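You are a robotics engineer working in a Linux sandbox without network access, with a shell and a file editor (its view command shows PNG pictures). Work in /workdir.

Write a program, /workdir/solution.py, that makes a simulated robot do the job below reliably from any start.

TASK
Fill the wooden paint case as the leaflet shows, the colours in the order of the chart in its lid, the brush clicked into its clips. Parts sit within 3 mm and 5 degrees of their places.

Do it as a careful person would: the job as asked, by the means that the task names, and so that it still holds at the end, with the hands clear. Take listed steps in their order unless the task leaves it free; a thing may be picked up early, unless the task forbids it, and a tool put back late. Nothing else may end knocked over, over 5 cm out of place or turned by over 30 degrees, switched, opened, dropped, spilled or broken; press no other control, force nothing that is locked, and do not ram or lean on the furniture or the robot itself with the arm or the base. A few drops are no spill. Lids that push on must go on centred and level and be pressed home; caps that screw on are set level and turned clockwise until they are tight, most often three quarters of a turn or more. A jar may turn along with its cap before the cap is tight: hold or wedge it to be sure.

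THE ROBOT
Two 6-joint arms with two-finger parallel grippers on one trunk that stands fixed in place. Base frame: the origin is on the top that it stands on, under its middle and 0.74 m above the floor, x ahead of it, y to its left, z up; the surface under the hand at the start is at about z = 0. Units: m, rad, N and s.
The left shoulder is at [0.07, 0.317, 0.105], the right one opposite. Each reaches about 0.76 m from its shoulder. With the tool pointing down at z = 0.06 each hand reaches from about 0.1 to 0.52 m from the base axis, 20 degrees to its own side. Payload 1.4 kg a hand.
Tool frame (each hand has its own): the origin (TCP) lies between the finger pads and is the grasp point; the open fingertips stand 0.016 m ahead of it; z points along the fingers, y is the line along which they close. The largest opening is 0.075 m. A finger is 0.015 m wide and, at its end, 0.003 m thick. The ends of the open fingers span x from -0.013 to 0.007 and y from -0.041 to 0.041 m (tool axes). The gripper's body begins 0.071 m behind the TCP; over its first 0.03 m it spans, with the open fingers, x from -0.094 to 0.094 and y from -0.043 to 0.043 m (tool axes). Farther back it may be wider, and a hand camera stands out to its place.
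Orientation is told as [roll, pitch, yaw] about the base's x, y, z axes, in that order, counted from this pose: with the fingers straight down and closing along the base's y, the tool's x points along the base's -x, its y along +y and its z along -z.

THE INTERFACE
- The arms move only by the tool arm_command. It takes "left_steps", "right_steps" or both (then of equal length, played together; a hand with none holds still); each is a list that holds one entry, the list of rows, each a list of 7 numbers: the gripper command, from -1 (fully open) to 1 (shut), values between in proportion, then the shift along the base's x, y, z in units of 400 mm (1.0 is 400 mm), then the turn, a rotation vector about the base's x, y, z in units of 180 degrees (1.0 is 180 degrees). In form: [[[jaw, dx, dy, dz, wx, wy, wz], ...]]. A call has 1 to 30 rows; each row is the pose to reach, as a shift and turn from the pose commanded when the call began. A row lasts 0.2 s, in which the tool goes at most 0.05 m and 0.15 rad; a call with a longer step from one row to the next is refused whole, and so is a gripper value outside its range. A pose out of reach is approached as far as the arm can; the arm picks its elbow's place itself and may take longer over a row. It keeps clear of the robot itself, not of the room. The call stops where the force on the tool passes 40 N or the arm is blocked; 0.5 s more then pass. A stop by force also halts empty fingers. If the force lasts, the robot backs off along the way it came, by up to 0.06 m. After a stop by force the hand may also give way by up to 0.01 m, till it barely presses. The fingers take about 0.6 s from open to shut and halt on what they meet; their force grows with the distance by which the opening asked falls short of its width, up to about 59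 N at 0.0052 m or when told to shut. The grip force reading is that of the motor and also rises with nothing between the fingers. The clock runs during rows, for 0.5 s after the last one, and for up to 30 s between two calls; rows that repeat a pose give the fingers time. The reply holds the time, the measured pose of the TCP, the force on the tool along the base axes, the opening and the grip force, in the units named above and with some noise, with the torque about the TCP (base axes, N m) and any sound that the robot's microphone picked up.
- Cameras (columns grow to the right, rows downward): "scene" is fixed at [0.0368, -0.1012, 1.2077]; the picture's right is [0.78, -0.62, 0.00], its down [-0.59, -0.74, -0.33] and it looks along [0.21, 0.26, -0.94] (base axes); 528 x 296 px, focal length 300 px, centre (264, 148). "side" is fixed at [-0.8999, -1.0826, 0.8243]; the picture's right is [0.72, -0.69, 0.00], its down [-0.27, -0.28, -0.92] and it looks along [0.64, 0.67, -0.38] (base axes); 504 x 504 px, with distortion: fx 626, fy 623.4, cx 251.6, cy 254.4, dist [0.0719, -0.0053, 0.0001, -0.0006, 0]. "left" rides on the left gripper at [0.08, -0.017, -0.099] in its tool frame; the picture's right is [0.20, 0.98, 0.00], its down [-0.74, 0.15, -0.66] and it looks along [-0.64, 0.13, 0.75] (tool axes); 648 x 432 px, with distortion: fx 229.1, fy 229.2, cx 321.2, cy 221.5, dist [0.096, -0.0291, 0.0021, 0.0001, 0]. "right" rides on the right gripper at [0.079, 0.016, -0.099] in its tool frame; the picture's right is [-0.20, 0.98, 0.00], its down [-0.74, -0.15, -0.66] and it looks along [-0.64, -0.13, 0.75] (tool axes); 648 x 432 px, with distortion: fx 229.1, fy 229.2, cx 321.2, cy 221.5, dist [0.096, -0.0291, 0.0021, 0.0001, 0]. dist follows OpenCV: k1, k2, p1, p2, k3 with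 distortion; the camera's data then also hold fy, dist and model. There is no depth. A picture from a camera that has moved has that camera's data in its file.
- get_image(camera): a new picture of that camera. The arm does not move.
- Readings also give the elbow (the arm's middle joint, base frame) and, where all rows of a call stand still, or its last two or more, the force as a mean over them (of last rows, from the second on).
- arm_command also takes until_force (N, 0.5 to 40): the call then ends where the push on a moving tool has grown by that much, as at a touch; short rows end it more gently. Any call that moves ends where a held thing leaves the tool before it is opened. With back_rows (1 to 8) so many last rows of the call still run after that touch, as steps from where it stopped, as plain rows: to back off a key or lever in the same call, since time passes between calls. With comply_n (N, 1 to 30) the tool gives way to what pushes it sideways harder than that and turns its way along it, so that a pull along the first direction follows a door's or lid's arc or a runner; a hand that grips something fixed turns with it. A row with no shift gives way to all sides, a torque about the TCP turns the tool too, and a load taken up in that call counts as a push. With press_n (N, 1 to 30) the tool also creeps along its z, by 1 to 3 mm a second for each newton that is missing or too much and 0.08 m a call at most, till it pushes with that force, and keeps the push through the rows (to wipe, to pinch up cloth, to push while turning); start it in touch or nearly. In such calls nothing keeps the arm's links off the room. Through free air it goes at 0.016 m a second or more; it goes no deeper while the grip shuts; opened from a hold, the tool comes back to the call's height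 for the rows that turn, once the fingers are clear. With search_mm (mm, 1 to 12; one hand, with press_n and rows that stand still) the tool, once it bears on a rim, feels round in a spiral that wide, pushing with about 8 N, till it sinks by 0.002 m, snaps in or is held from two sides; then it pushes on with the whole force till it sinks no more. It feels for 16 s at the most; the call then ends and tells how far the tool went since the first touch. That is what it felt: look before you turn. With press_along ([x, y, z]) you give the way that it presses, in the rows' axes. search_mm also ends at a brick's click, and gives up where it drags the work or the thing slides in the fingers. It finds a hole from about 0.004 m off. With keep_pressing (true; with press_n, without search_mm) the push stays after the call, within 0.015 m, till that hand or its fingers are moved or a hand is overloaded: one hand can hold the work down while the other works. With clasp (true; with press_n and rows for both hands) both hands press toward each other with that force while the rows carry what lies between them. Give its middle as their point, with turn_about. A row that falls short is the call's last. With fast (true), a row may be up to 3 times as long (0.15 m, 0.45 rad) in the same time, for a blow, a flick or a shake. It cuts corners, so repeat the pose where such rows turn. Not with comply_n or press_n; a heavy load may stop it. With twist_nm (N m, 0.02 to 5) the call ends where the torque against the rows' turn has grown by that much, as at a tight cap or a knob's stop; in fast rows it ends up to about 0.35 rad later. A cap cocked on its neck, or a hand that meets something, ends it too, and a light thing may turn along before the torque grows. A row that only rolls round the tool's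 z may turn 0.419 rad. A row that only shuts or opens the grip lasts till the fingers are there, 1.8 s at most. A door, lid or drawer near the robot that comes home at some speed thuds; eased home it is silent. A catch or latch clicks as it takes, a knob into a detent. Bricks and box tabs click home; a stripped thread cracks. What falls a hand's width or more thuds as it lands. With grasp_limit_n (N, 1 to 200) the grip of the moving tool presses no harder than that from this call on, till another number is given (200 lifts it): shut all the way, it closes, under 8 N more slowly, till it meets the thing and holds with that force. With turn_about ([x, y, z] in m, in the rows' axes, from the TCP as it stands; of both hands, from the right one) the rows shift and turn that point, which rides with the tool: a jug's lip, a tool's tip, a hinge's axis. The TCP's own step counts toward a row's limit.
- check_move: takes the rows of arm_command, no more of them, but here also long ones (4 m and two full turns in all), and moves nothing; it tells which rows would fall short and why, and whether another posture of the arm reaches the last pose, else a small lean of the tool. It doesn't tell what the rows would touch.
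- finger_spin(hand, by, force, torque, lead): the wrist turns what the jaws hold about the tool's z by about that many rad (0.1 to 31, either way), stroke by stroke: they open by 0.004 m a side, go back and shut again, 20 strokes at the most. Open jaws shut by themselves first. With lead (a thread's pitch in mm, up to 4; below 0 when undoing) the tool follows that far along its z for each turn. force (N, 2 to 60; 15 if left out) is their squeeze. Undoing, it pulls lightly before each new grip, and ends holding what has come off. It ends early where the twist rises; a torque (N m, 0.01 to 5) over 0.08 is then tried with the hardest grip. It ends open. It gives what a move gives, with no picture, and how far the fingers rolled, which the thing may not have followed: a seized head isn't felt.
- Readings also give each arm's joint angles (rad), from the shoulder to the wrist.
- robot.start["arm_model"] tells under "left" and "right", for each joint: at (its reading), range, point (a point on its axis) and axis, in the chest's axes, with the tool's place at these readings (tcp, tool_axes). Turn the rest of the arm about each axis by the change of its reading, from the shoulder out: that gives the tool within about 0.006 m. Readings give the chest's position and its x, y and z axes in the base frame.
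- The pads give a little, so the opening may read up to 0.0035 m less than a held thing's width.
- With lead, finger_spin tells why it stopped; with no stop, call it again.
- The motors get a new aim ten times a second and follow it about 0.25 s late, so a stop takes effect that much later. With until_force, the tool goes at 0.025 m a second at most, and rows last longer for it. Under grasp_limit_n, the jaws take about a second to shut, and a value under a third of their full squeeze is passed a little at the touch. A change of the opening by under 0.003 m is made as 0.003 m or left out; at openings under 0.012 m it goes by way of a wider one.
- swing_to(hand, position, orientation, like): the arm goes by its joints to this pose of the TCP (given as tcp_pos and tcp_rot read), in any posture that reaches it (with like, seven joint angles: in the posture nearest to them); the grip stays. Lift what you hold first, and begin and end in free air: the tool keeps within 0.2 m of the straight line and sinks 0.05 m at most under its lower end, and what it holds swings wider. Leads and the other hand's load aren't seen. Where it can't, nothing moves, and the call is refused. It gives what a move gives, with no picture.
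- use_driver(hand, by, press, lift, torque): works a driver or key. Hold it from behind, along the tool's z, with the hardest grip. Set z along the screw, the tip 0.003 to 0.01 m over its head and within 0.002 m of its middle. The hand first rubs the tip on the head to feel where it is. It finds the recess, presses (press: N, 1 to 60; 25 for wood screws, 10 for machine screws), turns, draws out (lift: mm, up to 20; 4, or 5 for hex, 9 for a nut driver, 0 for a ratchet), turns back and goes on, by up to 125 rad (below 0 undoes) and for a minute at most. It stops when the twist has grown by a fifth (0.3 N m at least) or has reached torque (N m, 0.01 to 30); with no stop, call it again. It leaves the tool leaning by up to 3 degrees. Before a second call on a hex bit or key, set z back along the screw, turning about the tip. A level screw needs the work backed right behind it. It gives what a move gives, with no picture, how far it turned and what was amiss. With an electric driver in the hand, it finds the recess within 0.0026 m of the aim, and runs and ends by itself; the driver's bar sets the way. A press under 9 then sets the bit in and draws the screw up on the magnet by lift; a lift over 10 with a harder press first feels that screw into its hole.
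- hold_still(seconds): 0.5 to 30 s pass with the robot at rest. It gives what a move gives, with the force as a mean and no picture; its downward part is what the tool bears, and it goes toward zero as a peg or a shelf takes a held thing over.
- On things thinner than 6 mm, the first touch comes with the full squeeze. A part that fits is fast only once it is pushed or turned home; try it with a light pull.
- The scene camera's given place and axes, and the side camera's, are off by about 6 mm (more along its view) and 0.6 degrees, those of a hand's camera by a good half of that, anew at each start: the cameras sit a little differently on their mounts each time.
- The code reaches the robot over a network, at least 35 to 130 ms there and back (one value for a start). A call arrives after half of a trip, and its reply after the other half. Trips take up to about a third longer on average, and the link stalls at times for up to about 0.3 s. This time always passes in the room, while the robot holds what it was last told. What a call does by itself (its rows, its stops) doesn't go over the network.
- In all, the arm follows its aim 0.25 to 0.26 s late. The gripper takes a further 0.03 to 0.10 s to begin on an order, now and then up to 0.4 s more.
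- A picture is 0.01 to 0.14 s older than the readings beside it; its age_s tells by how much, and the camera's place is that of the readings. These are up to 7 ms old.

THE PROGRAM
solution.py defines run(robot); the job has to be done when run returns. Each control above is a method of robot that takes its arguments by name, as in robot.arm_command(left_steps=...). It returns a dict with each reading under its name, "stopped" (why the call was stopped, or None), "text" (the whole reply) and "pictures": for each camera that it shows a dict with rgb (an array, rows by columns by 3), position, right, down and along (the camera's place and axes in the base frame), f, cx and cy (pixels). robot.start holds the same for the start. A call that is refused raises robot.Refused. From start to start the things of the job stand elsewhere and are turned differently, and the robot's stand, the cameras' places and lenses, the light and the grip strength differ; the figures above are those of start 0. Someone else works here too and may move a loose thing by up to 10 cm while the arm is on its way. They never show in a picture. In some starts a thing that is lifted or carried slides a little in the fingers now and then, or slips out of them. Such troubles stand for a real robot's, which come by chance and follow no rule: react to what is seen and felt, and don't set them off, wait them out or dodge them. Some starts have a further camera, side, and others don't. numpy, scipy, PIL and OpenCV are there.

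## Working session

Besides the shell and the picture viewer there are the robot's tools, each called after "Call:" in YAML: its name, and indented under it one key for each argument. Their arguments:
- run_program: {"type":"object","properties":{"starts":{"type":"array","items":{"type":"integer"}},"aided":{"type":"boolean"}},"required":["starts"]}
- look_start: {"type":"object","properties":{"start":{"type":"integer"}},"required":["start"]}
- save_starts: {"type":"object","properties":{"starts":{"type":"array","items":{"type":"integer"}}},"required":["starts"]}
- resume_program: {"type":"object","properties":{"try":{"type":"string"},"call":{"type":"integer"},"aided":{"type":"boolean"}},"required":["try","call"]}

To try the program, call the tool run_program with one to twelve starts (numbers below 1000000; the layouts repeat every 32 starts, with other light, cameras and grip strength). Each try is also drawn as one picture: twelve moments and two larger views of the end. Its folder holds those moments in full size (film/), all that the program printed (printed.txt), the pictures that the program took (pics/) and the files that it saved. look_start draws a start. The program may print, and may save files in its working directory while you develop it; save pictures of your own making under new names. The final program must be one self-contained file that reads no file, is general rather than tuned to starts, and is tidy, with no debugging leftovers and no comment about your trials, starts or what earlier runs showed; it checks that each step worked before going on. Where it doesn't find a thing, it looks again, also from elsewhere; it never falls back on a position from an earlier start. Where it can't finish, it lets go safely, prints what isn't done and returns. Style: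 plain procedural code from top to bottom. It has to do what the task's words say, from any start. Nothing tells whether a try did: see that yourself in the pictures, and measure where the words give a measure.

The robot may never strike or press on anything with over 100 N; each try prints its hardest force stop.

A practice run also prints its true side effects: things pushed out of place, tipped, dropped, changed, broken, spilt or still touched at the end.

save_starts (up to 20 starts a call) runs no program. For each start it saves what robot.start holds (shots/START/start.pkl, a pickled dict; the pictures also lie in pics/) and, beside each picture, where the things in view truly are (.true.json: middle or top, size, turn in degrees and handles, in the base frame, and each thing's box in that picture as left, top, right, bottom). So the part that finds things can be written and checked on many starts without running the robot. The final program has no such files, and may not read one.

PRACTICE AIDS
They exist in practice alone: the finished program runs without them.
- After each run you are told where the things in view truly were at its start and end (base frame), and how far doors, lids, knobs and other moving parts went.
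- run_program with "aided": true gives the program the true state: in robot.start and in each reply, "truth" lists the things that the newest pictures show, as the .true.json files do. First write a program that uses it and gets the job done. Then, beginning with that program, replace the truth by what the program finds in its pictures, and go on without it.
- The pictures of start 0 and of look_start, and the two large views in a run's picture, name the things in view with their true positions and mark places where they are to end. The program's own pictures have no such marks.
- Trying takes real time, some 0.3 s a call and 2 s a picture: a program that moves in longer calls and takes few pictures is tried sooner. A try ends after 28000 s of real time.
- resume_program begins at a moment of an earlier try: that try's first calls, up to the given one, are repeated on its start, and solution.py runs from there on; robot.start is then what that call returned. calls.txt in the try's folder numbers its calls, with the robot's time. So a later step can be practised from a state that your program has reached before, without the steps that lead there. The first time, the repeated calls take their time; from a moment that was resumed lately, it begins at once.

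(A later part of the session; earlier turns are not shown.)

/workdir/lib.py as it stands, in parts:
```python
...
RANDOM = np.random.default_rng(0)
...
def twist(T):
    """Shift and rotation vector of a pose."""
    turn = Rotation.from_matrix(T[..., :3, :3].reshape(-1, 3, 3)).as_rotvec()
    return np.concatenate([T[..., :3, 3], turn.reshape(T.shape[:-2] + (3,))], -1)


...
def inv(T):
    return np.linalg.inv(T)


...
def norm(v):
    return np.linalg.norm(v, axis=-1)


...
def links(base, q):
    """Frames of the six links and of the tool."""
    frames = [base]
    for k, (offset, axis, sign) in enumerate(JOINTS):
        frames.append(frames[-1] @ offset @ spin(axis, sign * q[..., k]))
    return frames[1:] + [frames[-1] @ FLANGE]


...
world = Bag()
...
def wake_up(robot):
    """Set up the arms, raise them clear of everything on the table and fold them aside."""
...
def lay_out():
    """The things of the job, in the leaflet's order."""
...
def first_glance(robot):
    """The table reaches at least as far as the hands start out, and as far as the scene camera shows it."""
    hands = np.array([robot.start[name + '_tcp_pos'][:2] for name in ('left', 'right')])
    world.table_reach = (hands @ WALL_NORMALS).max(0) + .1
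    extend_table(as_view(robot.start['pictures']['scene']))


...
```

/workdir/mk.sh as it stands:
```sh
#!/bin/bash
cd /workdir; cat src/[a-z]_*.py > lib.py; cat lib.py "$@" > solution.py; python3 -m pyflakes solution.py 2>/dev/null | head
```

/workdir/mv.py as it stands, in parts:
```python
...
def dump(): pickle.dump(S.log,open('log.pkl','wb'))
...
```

View /workdir/runs/016_start1/film.png

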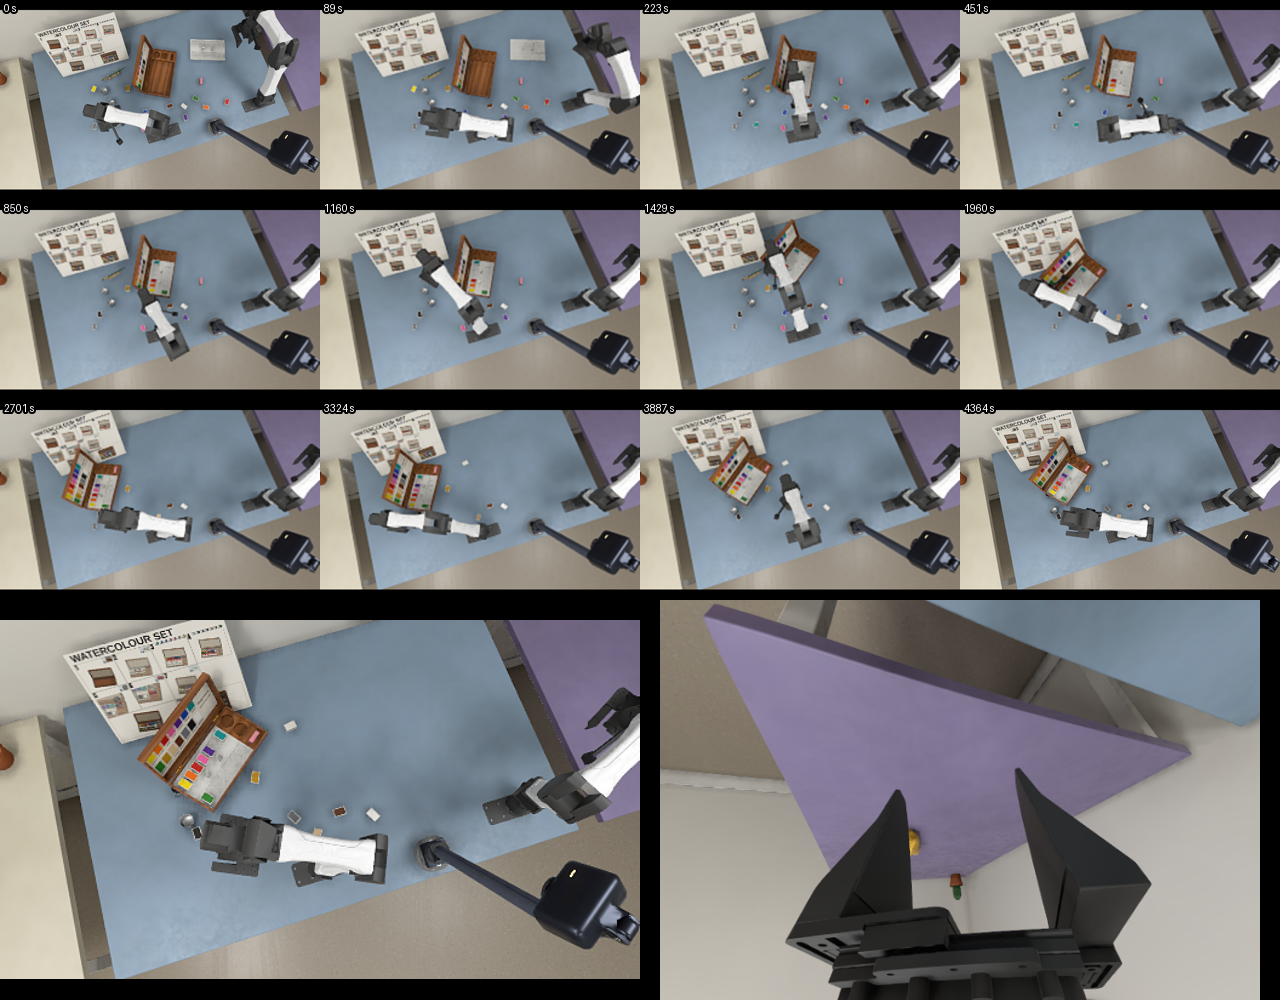

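```bash
cd /workdir
cat > t7.py <<'EOF'
def run(robot):
    import pickle
    lay_out();first_glance(robot);wake_up(robot);out=[]
    for arm in world.arms:
        q=RANDOM.uniform([-2.4,-1.2,1.2,-.2,-.9,-2],[2.4,1.2,3,1.5,.9,2],(200000,6));T=links(arm.base,q)[-1]
        r=norm((T-arm.base)[:,:2,3]);m=norm(T[:,:2,3])
        ok=(T[:,2,3]>.015)&(T[:,2,3]<.22)&(T[:,2,2]<-.6)&(T[:,0,3]>0)
        A=q[ok&(r<.17)&(r>.05)&(T[:,2,3]<.12)][:260];B=q[ok&(m<.13)][:130];C=q[ok&(r<.14)&(r>.05)&(T[:,2,3]>.12)][:60]
        for g in np.vstack([A,B,C]):
            mid=g.copy();mid[1:4]=[-.1,1.5,1.4]
            if norm(links(arm.base,g)[-1][:2,3])<.13:mid[0]+=.5*arm.side
            part=np.vstack([np.linspace(arm.aim,mid,7)[1:],np.linspace(mid,g,25)[1:]])
            start,tools=links(arm.base,arm.aim)[-1],links(arm.base,part)[-1]
            rows=np.c_[np.full(30,-1.),(tools-start)[:,:3,3]/.4,twist(tools@inv(start))[:,3:]/np.pi]
            try:rep=robot.check_move(**{arm.name+'_steps':[rows.tolist()]});txt=rep['text']
            except robot.Refused as e:txt='REFUSED '+str(e)
            out.append((arm.name,part,txt))
    pickle.dump(out,open('probe.pkl','wb'))
EOF
./mk.sh t7.py
```

```text
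(no output)
```

Call:
run_program:
  starts: [1]
  aided: true

```text
start 1: the program ran to its end; ended at 56 s after 904 calls; force stops 0; side effects: none; picture: runs/017_start1/film.png
truly, at the start (base frame, m): wooden paint case middle [0.412, 0.201, 0.013], turned -27.0 degrees; white pan insert middle [0.472, -0.126, 0.016], turned 71.0 degrees; yellow paint pan middle [0.436, 0.62, 0.008], turned 52.0 degrees; orange paint pan middle [0.127, 0.014, 0.008], turned -30.0 degrees; red paint pan middle [0.121, -0.117, 0.008], turned -124.0 degrees; pink paint pan middle [0.122, 0.403, 0.008], turned 94.0 degrees; purple paint pan middle [0.106, 0.149, 0.008], turned -89.0 degrees; blue paint pan middle [0.205, 0.368, 0.008], turned -111.0 degrees; teal paint pan middle [0.187, 0.546, 0.008], turned 24.0 degrees; green paint pan middle [0.195, 0.054, 0.008], turned 132.0 degrees; gold paint pan middle [0.379, 0.423, 0.008], turned 74.0 degrees; beige paint pan middle [0.145, 0.314, 0.008], turned -118.0 degrees; brown paint pan middle [0.199, 0.216, 0.008], turned -179.0 degrees; grey paint pan middle [0.217, 0.669, 0.008], turned -113.0 degrees; black paint pan middle [0.275, 0.624, 0.008], turned -94.0 degrees; white paint pan middle [0.172, 0.136, 0.008], turned -53.0 degrees
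truly, at the end (base frame, m): wooden paint case middle [0.412, 0.201, 0.013], turned -27.0 degrees; white pan insert middle [0.472, -0.126, 0.016], turned 71.0 degrees; yellow paint pan middle [0.436, 0.62, 0.008], turned 52.0 degrees; orange paint pan middle [0.127, 0.014, 0.008], turned -30.0 degrees; red paint pan middle [0.121, -0.117, 0.008], turned -124.0 degrees; pink paint pan middle [0.122, 0.403, 0.008], turned 94.0 degrees; purple paint pan middle [0.106, 0.149, 0.008], turned -89.0 degrees; blue paint pan middle [0.205, 0.368, 0.008], turned -111.0 degrees; teal paint pan middle [0.187, 0.546, 0.008], turned 24.0 degrees; green paint pan middle [0.195, 0.054, 0.008], turned 132.0 degrees; gold paint pan middle [0.379, 0.423, 0.008], turned 74.0 degrees; beige paint pan middle [0.145, 0.314, 0.008], turned -118.0 degrees; brown paint pan middle [0.199, 0.216, 0.008], turned -179.0 degrees; grey paint pan middle [0.217, 0.669, 0.008], turned -113.0 degrees; black paint pan middle [0.275, 0.624, 0.008], turned -94.0 degrees; white paint pan middle [0.172, 0.136, 0.008], turned -53.0 degrees
```

```bash
cd /workdir; ls; wc -l src/*.py; cat mk.sh
```

```text
a2.py
base.py
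cal1.py
cal2.py
coldata.pkl
d19.py
dbg.py
e1.py
e2.py
e3.py
ed.py
f1.py
f2.py
fake.py
kin.py
lib.py
m2.py
m3.py
m4.py
meas.py
mk.sh
mont.py
mv.py
p0.py
p1.py
p2.py
p3.py
p4.py
p5.py
pics
q0.py
q1.py
q2.py
q3.py
q4.py
q5.py
q6.py
q7.py
q8.py
runs
shots
solution.py
src
start0
t1.py
t2.py
t3.py
t4.py
t5.py
t6.py
t7.py
v
vis0.py
  158 src/a_geom.py
  110 src/b_shapes.py
   49 src/c_grips.py
  170 src/d_move.py
  102 src/e_view.py
  280 src/f_fit.py
  134 src/g_find.py
  223 src/h_survey.py
  136 src/i_plan.py
  309 src/j_handle.py
  128 src/z_run.py
 1799 total
#!/bin/bash
cd /workdir; cat src/[a-z]_*.py > lib.py; cat lib.py "$@" > solution.py; python3 -m pyflakes solution.py 2>/dev/null | head
```

```bash
cd /workdir; cat src/a_geom.py src/b_shapes.py src/c_grips.py
```

```text
"""Fill the paint case: insert, pans in the chart's order, dippers, eraser, brush.

The arms read their own pose only roughly, so the program first looks over the table
with both hand cameras and calibrates the arms on what it sees. Each part is then
picked up, lined up over its place by sight, lowered, let go and checked.
Lengths are in metres, except in the tables marked as millimetres.
"""
from types import SimpleNamespace as Bag

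import cv2
import numpy as np
from scipy.optimize import linear_sum_assignment
from scipy.sparse.csgraph import dijkstra
from scipy.spatial.transform import Rotation

MM = 1e-3
DEG = np.pi / 180
RANDOM = np.random.default_rng(0)


# ---------------------------------------------------------------- poses (4 x 4, also in stacks)

def motion(d):
    """Pose from a shift and a rotation vector."""
    d = np.asarray(d, float)
    T = np.zeros(d.shape[:-1] + (4, 4))
    T[..., :3, :3] = Rotation.from_rotvec(d[..., 3:].reshape(-1, 3)).as_matrix().reshape(d.shape[:-1] + (3, 3))
    T[..., :3, 3] = d[..., :3]
    T[..., 3, 3] = 1
    return T


def twist(T):
    """Shift and rotation vector of a pose."""
    turn = Rotation.from_matrix(T[..., :3, :3].reshape(-1, 3, 3)).as_rotvec()
    return np.concatenate([T[..., :3, 3], turn.reshape(T.shape[:-2] + (3,))], -1)


def shift(x, y, z):
    T = np.zeros(np.broadcast(x, y, z).shape + (4, 4)) + np.eye(4)
    T[..., 0, 3], T[..., 1, 3], T[..., 2, 3] = x, y, z
    return T


def spin(axis, angle):
    T = np.zeros(np.shape(angle) + (4, 4)) + np.eye(4)
    i, j = (axis + 1) % 3, (axis + 2) % 3
    T[..., i, i] = T[..., j, j] = np.cos(angle)
    T[..., j, i] = np.sin(angle)
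    T[..., i, j] = -T[..., j, i]
    return T


def flat(x, y, yaw, z=0.):
    return shift(x, y, z) @ spin(2, yaw)


def heading(T):
    return np.arctan2(T[..., 1, 0], T[..., 0, 0])


def inv(T):
    return np.linalg.inv(T)


def apply(T, points):
    return np.asarray(points, float) @ np.swapaxes(T[..., :3, :3], -1, -2) + T[..., None, :3, 3]


def norm(v):
    return np.linalg.norm(v, axis=-1)


def grid(*axes):
    return np.stack(np.meshgrid(*axes, indexing='ij'), -1).reshape(-1, len(axes))


# ---------------------------------------------------------------- the arms

DOWN = spin(1, np.pi)
FLANGE = shift(-.044, 0, -.1663) @ DOWN
JOINTS = [(shift(0, 0, .105), 2, 1), (shift(.02, 0, 0), 1, 1), (shift(0, 0, .264) @ spin(1, -np.pi / 2), 1, 1),
          (shift(.245, 0, .06) @ spin(1, -np.pi / 2), 1, 1), (shift(0, 0, -.074), 0, -1), (np.eye(4), 2, -1)]
LOWER = np.array([-2.5, -1.45, .5, -1.5, -1.3, -2.03])
UPPER = np.array([2.5, 2., 3., 1.52, 1.3, 2.03])
MASSES = [(1, [0, 0, .132], 1.3), (2, [.1225, 0, .03], .9), (3, [0, 0, 0], .4), (5, [0, 0, -.056], .9)]
STIFFNESS = np.array([80, 80, 80, 10, 10, 10])
FRICTION = np.array([.1, .28, .2, .15, .2, .1]) * DEG
FULL_OPEN = .075


def links(base, q):
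    """Frames of the six links and of the tool."""
    frames = [base]
    for k, (offset, axis, sign) in enumerate(JOINTS):
        frames.append(frames[-1] @ offset @ spin(axis, sign * q[..., k]))
    return frames[1:] + [frames[-1] @ FLANGE]


def joints_for(base, tool):
    """Joint angles that give a tool pose; out of reach, the elbow comes out past its limit."""
    wrist = inv(base @ JOINTS[0][0]) @ tool @ inv(FLANGE)
    yaw = np.arctan2(wrist[..., 1, 3], wrist[..., 0, 3])
    M = spin(2, -yaw) @ wrist
    pitch = np.arctan2(M[..., 0, 2], M[..., 2, 2])
    x, z = M[..., 0, 3] + .074 * np.sin(pitch) - .02, M[..., 2, 3] + .074 * np.cos(pitch)
    upper, fore = .264, np.hypot(.245, .06)
    bend = np.arccos(np.clip((x * x + z * z - upper ** 2 - fore ** 2) / (2 * upper * fore), -1, 1))
    shoulder = np.arctan2(x, z) - np.arctan2(fore * np.sin(bend), upper + fore * np.cos(bend))
    elbow = bend + np.arctan2(.06, .245)
    return np.stack([yaw, shoulder, elbow, pitch + np.pi - shoulder - elbow,
                     np.arcsin(np.clip(M[..., 1, 2], -1, 1)), -np.arctan2(M[..., 1, 0], M[..., 1, 1])], -1)


def gravity(q):
    """Torque of the arm's own weight about each joint."""
    frames = links(np.eye(4), q)
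    torque = np.zeros(q.shape)
    for link, centre, mass in MASSES:
        c = apply(frames[link], [centre])[..., 0, :]
        for k in range(link + 1):
            _, axis, sign = JOINTS[k]
            torque[..., k] -= 9.81 * mass * sign * np.cross(frames[k][..., :3, axis], c - frames[k][..., :3, 3])[..., 2]
    return torque


def give(q, force):
    """How far the soft joints have to be commanded on for the finger pads to push with this force."""
    frames = links(np.eye(4), q)
    pads = apply(frames[-1], [[0, 0, .012]])[0]
    return np.array([sign * np.cross(pads - frame[:3, 3], force) @ frame[:3, axis]
                     for frame, (_, axis, sign) in zip(frames, JOINTS)]) / STIFFNESS


# An arm's calibration: joint offsets, joint flex, joint play, place of the base, place of the camera.
CALIBRATION_SPREAD = np.r_[[.03] * 6, [.006] * 6, [.002] * 6, .001, .001, .003, .02, .02, 1e-4, [.004] * 3, [.005] * 3]


def joint_errors(cal, torque, way):
    """By how much the joints truly stand off their readings; way is the base joint's last direction."""
    side = np.tanh(torque / .05)
    side[..., 0] = way
    return cal[..., :6] + cal[..., 6:12] * torque + cal[..., 12:18] * side


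def true_base(arm):
    return arm.base @ motion(arm.cal[18:24])


def true_tool(arm, q):
    return links(true_base(arm), q + joint_errors(arm.cal, gravity(q), arm.way))[-1]


def readings_for(arm, tool):
    """Joint readings at which the tool truly has this pose."""
    q = joints_for(true_base(arm), tool)
    return q - joint_errors(arm.cal, gravity(q - arm.cal[:6]), arm.way)


# ---------------------------------------------------------------- shapes for keeping clear (mm)

def block(x, y, z, rounding=0, pose=np.eye(4)):
    """A box given by its three ranges, with its upright edges rounded."""
    span = np.array([x, y, z]) * MM
    return pose @ shift(*span.mean(1)), np.ptp(span, axis=1) / 2, rounding * MM


LID = shift(0, 76 * MM, 28 * MM) @ spin(0, -15 * DEG)
SHEET = spin(1, 30 * DEG)
BLOCKS = {
    'case': [block((-148, 148), (-76, -70), (0, 26)), block((-148, 148), (70, 78), (0, 28)),
             block((-148, -142), (-76, 76), (0, 26)), block((142, 148), (-76, 76), (0, 26)),
             block((78, 148), (-76, 76), (0, 20)), block((-148, 148), (-76, 76), (0, 6.5)),
             block((-148, 148), (20, 24), (0, 153), pose=LID),
             block((-148, 148), (0, 24), (0, 6), pose=LID), block((-148, 148), (0, 24), (146, 153), pose=LID),
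             block((-148, -142), (0, 24), (0, 153), pose=LID), block((142, 148), (0, 24), (0, 153), pose=LID)],
    'insert': [block((-109.4, 109.4), (-69.4, 69.4), (0, 10)),
               block((-38, -22), (-7.5, 7.5), (10, 31)), block((22, 38), (-7.5, 7.5), (10, 31))],
    'pan': [block((-12, 12), (-18, 18), (0, 16))],
    'dipper': [block((-20, 20), (-20, 20), (0, 34), 20)],
    'eraser': [block((-20, 20), (-7, 7), (0, 26))],
    'brush': [block((-85, 85), (-4, 4), (-4, 4))],
    'rest': [block((-38, 38), (-15, 15), (0, 6)), block((-37, -26), (-15, 15), (0, 16)),
             block((26, 37), (-15, 15), (0, 16))],
    'leaflet': [block((-3, 60), (-215, 215), (0, 340), pose=SHEET), block((50, 200), (-215, 215), (0, 90)),
                block((100, 200), (-215, 215), (0, 180))],
    'stand': [block((-55, 55), (-55, 55), (0, 60), 55), block((-35, 35), (-35, 35), (0, 900), 35),
              block((15, 105), (195, 405), (0, 12)), block((15, 105), (-405, -195), (0, 12)),
              block((15, 105), (255, 345), (0, 140), 45), block((15, 105), (-345, -255), (0, 140), 45)],
}

FINGER = np.array([[x, y, -h, .3 + .035 * (h + 16)]
                   for h in (-16, -12, -8, -4, 0, 6, 12, 20, 29, 38, 46, 52, 62)
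                   for x in np.linspace(np.interp(h, [-16, 0, 20, 37, 46, 52], [-5, -17, -32, -47, -62, -96]),
                                        np.interp(h, [-16, 20, 55], [7.3, 8, 11]), 4)
                   for y in (0, np.interp(h, [-16, 12, 38, 50], [2.6, 7, 17.4, 21]))]) * MM
PALM = np.array([[x, y, -77, 10] for x in (-87, -67, -47, -26, -5) for y in (-36, -12, 12, 36)]
                + [[-78, y, -98, 20] for y in (-12, 12)] + [[-44, 0, -h, 34] for h in (108, 130, 152, 174, 196)]) * MM
CAMERA_BALLS = np.array([[86, -17, -107, 18]] + [[x, -x / 5, x / 9 - 119, 10] for x in range(-6, 75, 13)]) * MM
LINK_BALLS = {1: np.array([[0, 0, z, 52] for z in (125, 170, 215, 264)]) * MM,
              2: np.array([[x, 0, 60, 46] for x in (40, 80, 120, 160, 200, 245)]) * MM,
              3: np.array([[0, 0, -74, 40], [62, 0, -74, 43], [55, 0, -25, 38]]) * MM}


def finger_points(width):
    finger = FINGER + np.multiply.outer(width, [[0, .5, 0, 0]])
    return np.concatenate([finger * [1, -1, 1, 1], finger], -2)


def surface_points(kind):
    points = []
    for pose, half, rounding in BLOCKS[kind]:
        p = grid(*[np.linspace(-h, h, 2 + int(h / .011)) for h in half])
        if rounding:
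            p[:, :2] *= np.minimum(1, rounding / (norm(p[:, :2]) + 1e-9))[:, None]
        points.append(apply(pose, p))
    return np.vstack(points)


def placed(kind, pose):
    return [(pose @ T, half, rounding) for T, half, rounding in BLOCKS[kind]]


def distances(balls, blocks, horizon=.03):
    """Least distance of each set of balls (x, y, z, radius) from the blocks, up to a horizon."""
    every = balls.reshape(-1, 4)
    x, y, z, radius = np.ascontiguousarray(every.T)
    least = np.full(len(every), horizon)
    for pose, half, rounding in blocks:
        extent = np.abs(pose[:3, :3]) @ half + horizon
        near = np.flatnonzero(np.abs(x - pose[0, 3]) - radius < extent[0])
        near = near[(np.abs(y[near] - pose[1, 3]) - radius[near] < extent[1])
                    & (z[near] - pose[2, 3] - radius[near] < extent[2])]
        d = np.abs((every[near, :3] - pose[:3, 3]) @ pose[:3, :3]) - half + [rounding, rounding, 0]
        side = np.hypot(np.maximum(d[:, 0], 0), np.maximum(d[:, 1], 0)) + np.minimum(d[:, :2].max(1), 0) - rounding
        gap = np.hypot(np.maximum(side, 0), np.maximum(d[:, 2], 0)) + np.minimum(np.maximum(side, d[:, 2]), 0)
        least[near] = np.minimum(least[near], gap - radius[near])
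    return least.reshape(balls.shape[:-1]).min(-1)


def arm_balls(arm, q, width, load=None):
    """Balls that cover the links, the hand, and the fingers with the points of their load."""
    frames = links(true_base(arm), q + joint_errors(arm.cal, gravity(q), arm.way))

    def carried(frame, balls):
        centres = apply(frame, balls[..., :3])
        return np.concatenate([centres, np.broadcast_to(balls[..., 3:], centres.shape[:-1] + (1,))], -1)

    hand = np.vstack([PALM, CAMERA_BALLS * [1, arm.side, 1, 1]])
    tips = carried(frames[-1], finger_points(width))
    if load is not None:
        tips = np.concatenate([tips, carried(frames[-1], np.c_[load, np.zeros(len(load))])], -2)
    return np.concatenate([carried(frames[k], b) for k, b in LINK_BALLS.items()], -2), carried(frames[-1], hand), tips


def clearance(arm, q, width, blocks, load=None, floor=0.):
    """Room that is left at each posture; negative if it collides or passes a joint limit."""
    room = np.full(q.shape[:-1], -1.)
    valid = ((q >= LOWER) & (q <= UPPER)).all(-1)
    if valid.any():
        body, hand, tips = arm_balls(arm, q[valid], np.broadcast_to(width, room.shape)[valid], load)
        balls = np.concatenate([body, hand, tips], -2)
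        upper_arm, outer = body[:, :4, None], np.concatenate([hand, tips[:, ::5]], -2)[:, None]
        own = norm(upper_arm[..., :3] - outer[..., :3]) - upper_arm[..., 3] - outer[..., 3] + .012
        room[valid] = np.minimum.reduce([distances(balls, blocks), own.min((1, 2)),
                                         (balls[:, 4:, 2] - balls[:, 4:, 3]).min(-1) - floor])
    return room



# ---------------------------------------------------------------- ways to hold the parts

TIP = np.array([[7, 0, 16], [-5, 0, 16], [-17, 0, 0]]) * MM
LEANS = np.array([0, 8, -8, 16, -16, 24, -24, 32, -32, 40, -40, 48, -48]) * DEG
GRIP = np.dtype([('pose', float, (4, 4)), ('width', float), ('cost', float)])


def grips_at(x, lowest, width, yaws, cost=0.):
    """Grips round the point x on a part's axis, leaning about the closing line (mm)."""
    grips = []
    for yaw, lean in grid(np.array(yaws) * DEG, LEANS):
        T = spin(2, yaw) @ spin(1, lean) @ DOWN
        pad = apply(T, [[0, 0, 12 * MM]])[0]
        pose = shift(x * MM - pad[0], -pad[1], lowest * MM - apply(T, TIP)[:, 2].min()) @ T
        grips.append((pose, width * MM, cost + (lean / (30 * DEG)) ** 2))
    return grips


def rough_grips(kind):
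    """Grips from any side that hold a part just well enough to set it down elsewhere."""
    _, half, rounding = BLOCKS[kind][0]
    yaw, lean, roll = grid(np.arange(0, 1 if rounding else 180, 15), np.arange(-48, 61, 12), np.arange(-24, 25, 6)).T * DEG
    T = spin(2, yaw) @ spin(0, roll) @ spin(1, lean) @ DOWN
    s, c = np.abs(np.sin(yaw)) + 1e-9, np.abs(np.cos(yaw)) + 1e-9
    width = 2 * np.min([half[0] * s + half[1] * c, (half[0] + .012 * c) / s, (half[1] + .012 * s) / c], 0)
    width = width * np.cos(roll) + .008 * np.abs(np.sin(roll))
    rise = (width + .008) / 2 * np.abs(np.sin(roll))
    height = np.maximum(.001 + rise, 2 * half[2] - .012 - rise)
    pad = apply(T, [[0, 0, .012]])[:, 0]
    grips = np.zeros(len(T), GRIP)
    grips['pose'] = shift(-pad[:, 0], -pad[:, 1], height - apply(T, TIP)[..., 2].min(1)) @ T
    grips['width'], grips['cost'] = width, (lean / .5) ** 2 + (roll / .15) ** 2 + 6 * s * c
    return grips[height + rise < 2 * half[2] - .004]


GRIPS = {kind: np.array(grips, GRIP) for kind, grips in {
    'pan': grips_at(0, 8.5, 36, [0]) + grips_at(0, 9.2, 24, [90], .7),
    'insert': grips_at(30, 14, 15, (0, 180), .7) + grips_at(30, 14, 16, (90, 270)),
    'dipper': grips_at(0, 20, 40, [0]),
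    'eraser': grips_at(0, 16, 14, [0]) + grips_at(0, 16, 40, [90], .3),
    'brush': grips_at(0, -7, 8, [0], 1.5) + grips_at(0, -7, 8, [180]),
}.items()}
# The turns that leave a part looking the same, and how hard it is held (N).
HALF_TURNS = spin(2, np.array([0, np.pi]))
TURNS = {'pan': HALF_TURNS, 'insert': HALF_TURNS, 'eraser': HALF_TURNS,
         'dipper': spin(2, np.arange(0, 360, 15) * DEG), 'brush': spin(0, LEANS[:11])}
SQUEEZE = {'pan': 20, 'insert': 35, 'dipper': 15, 'eraser': 15, 'brush': 40}
```

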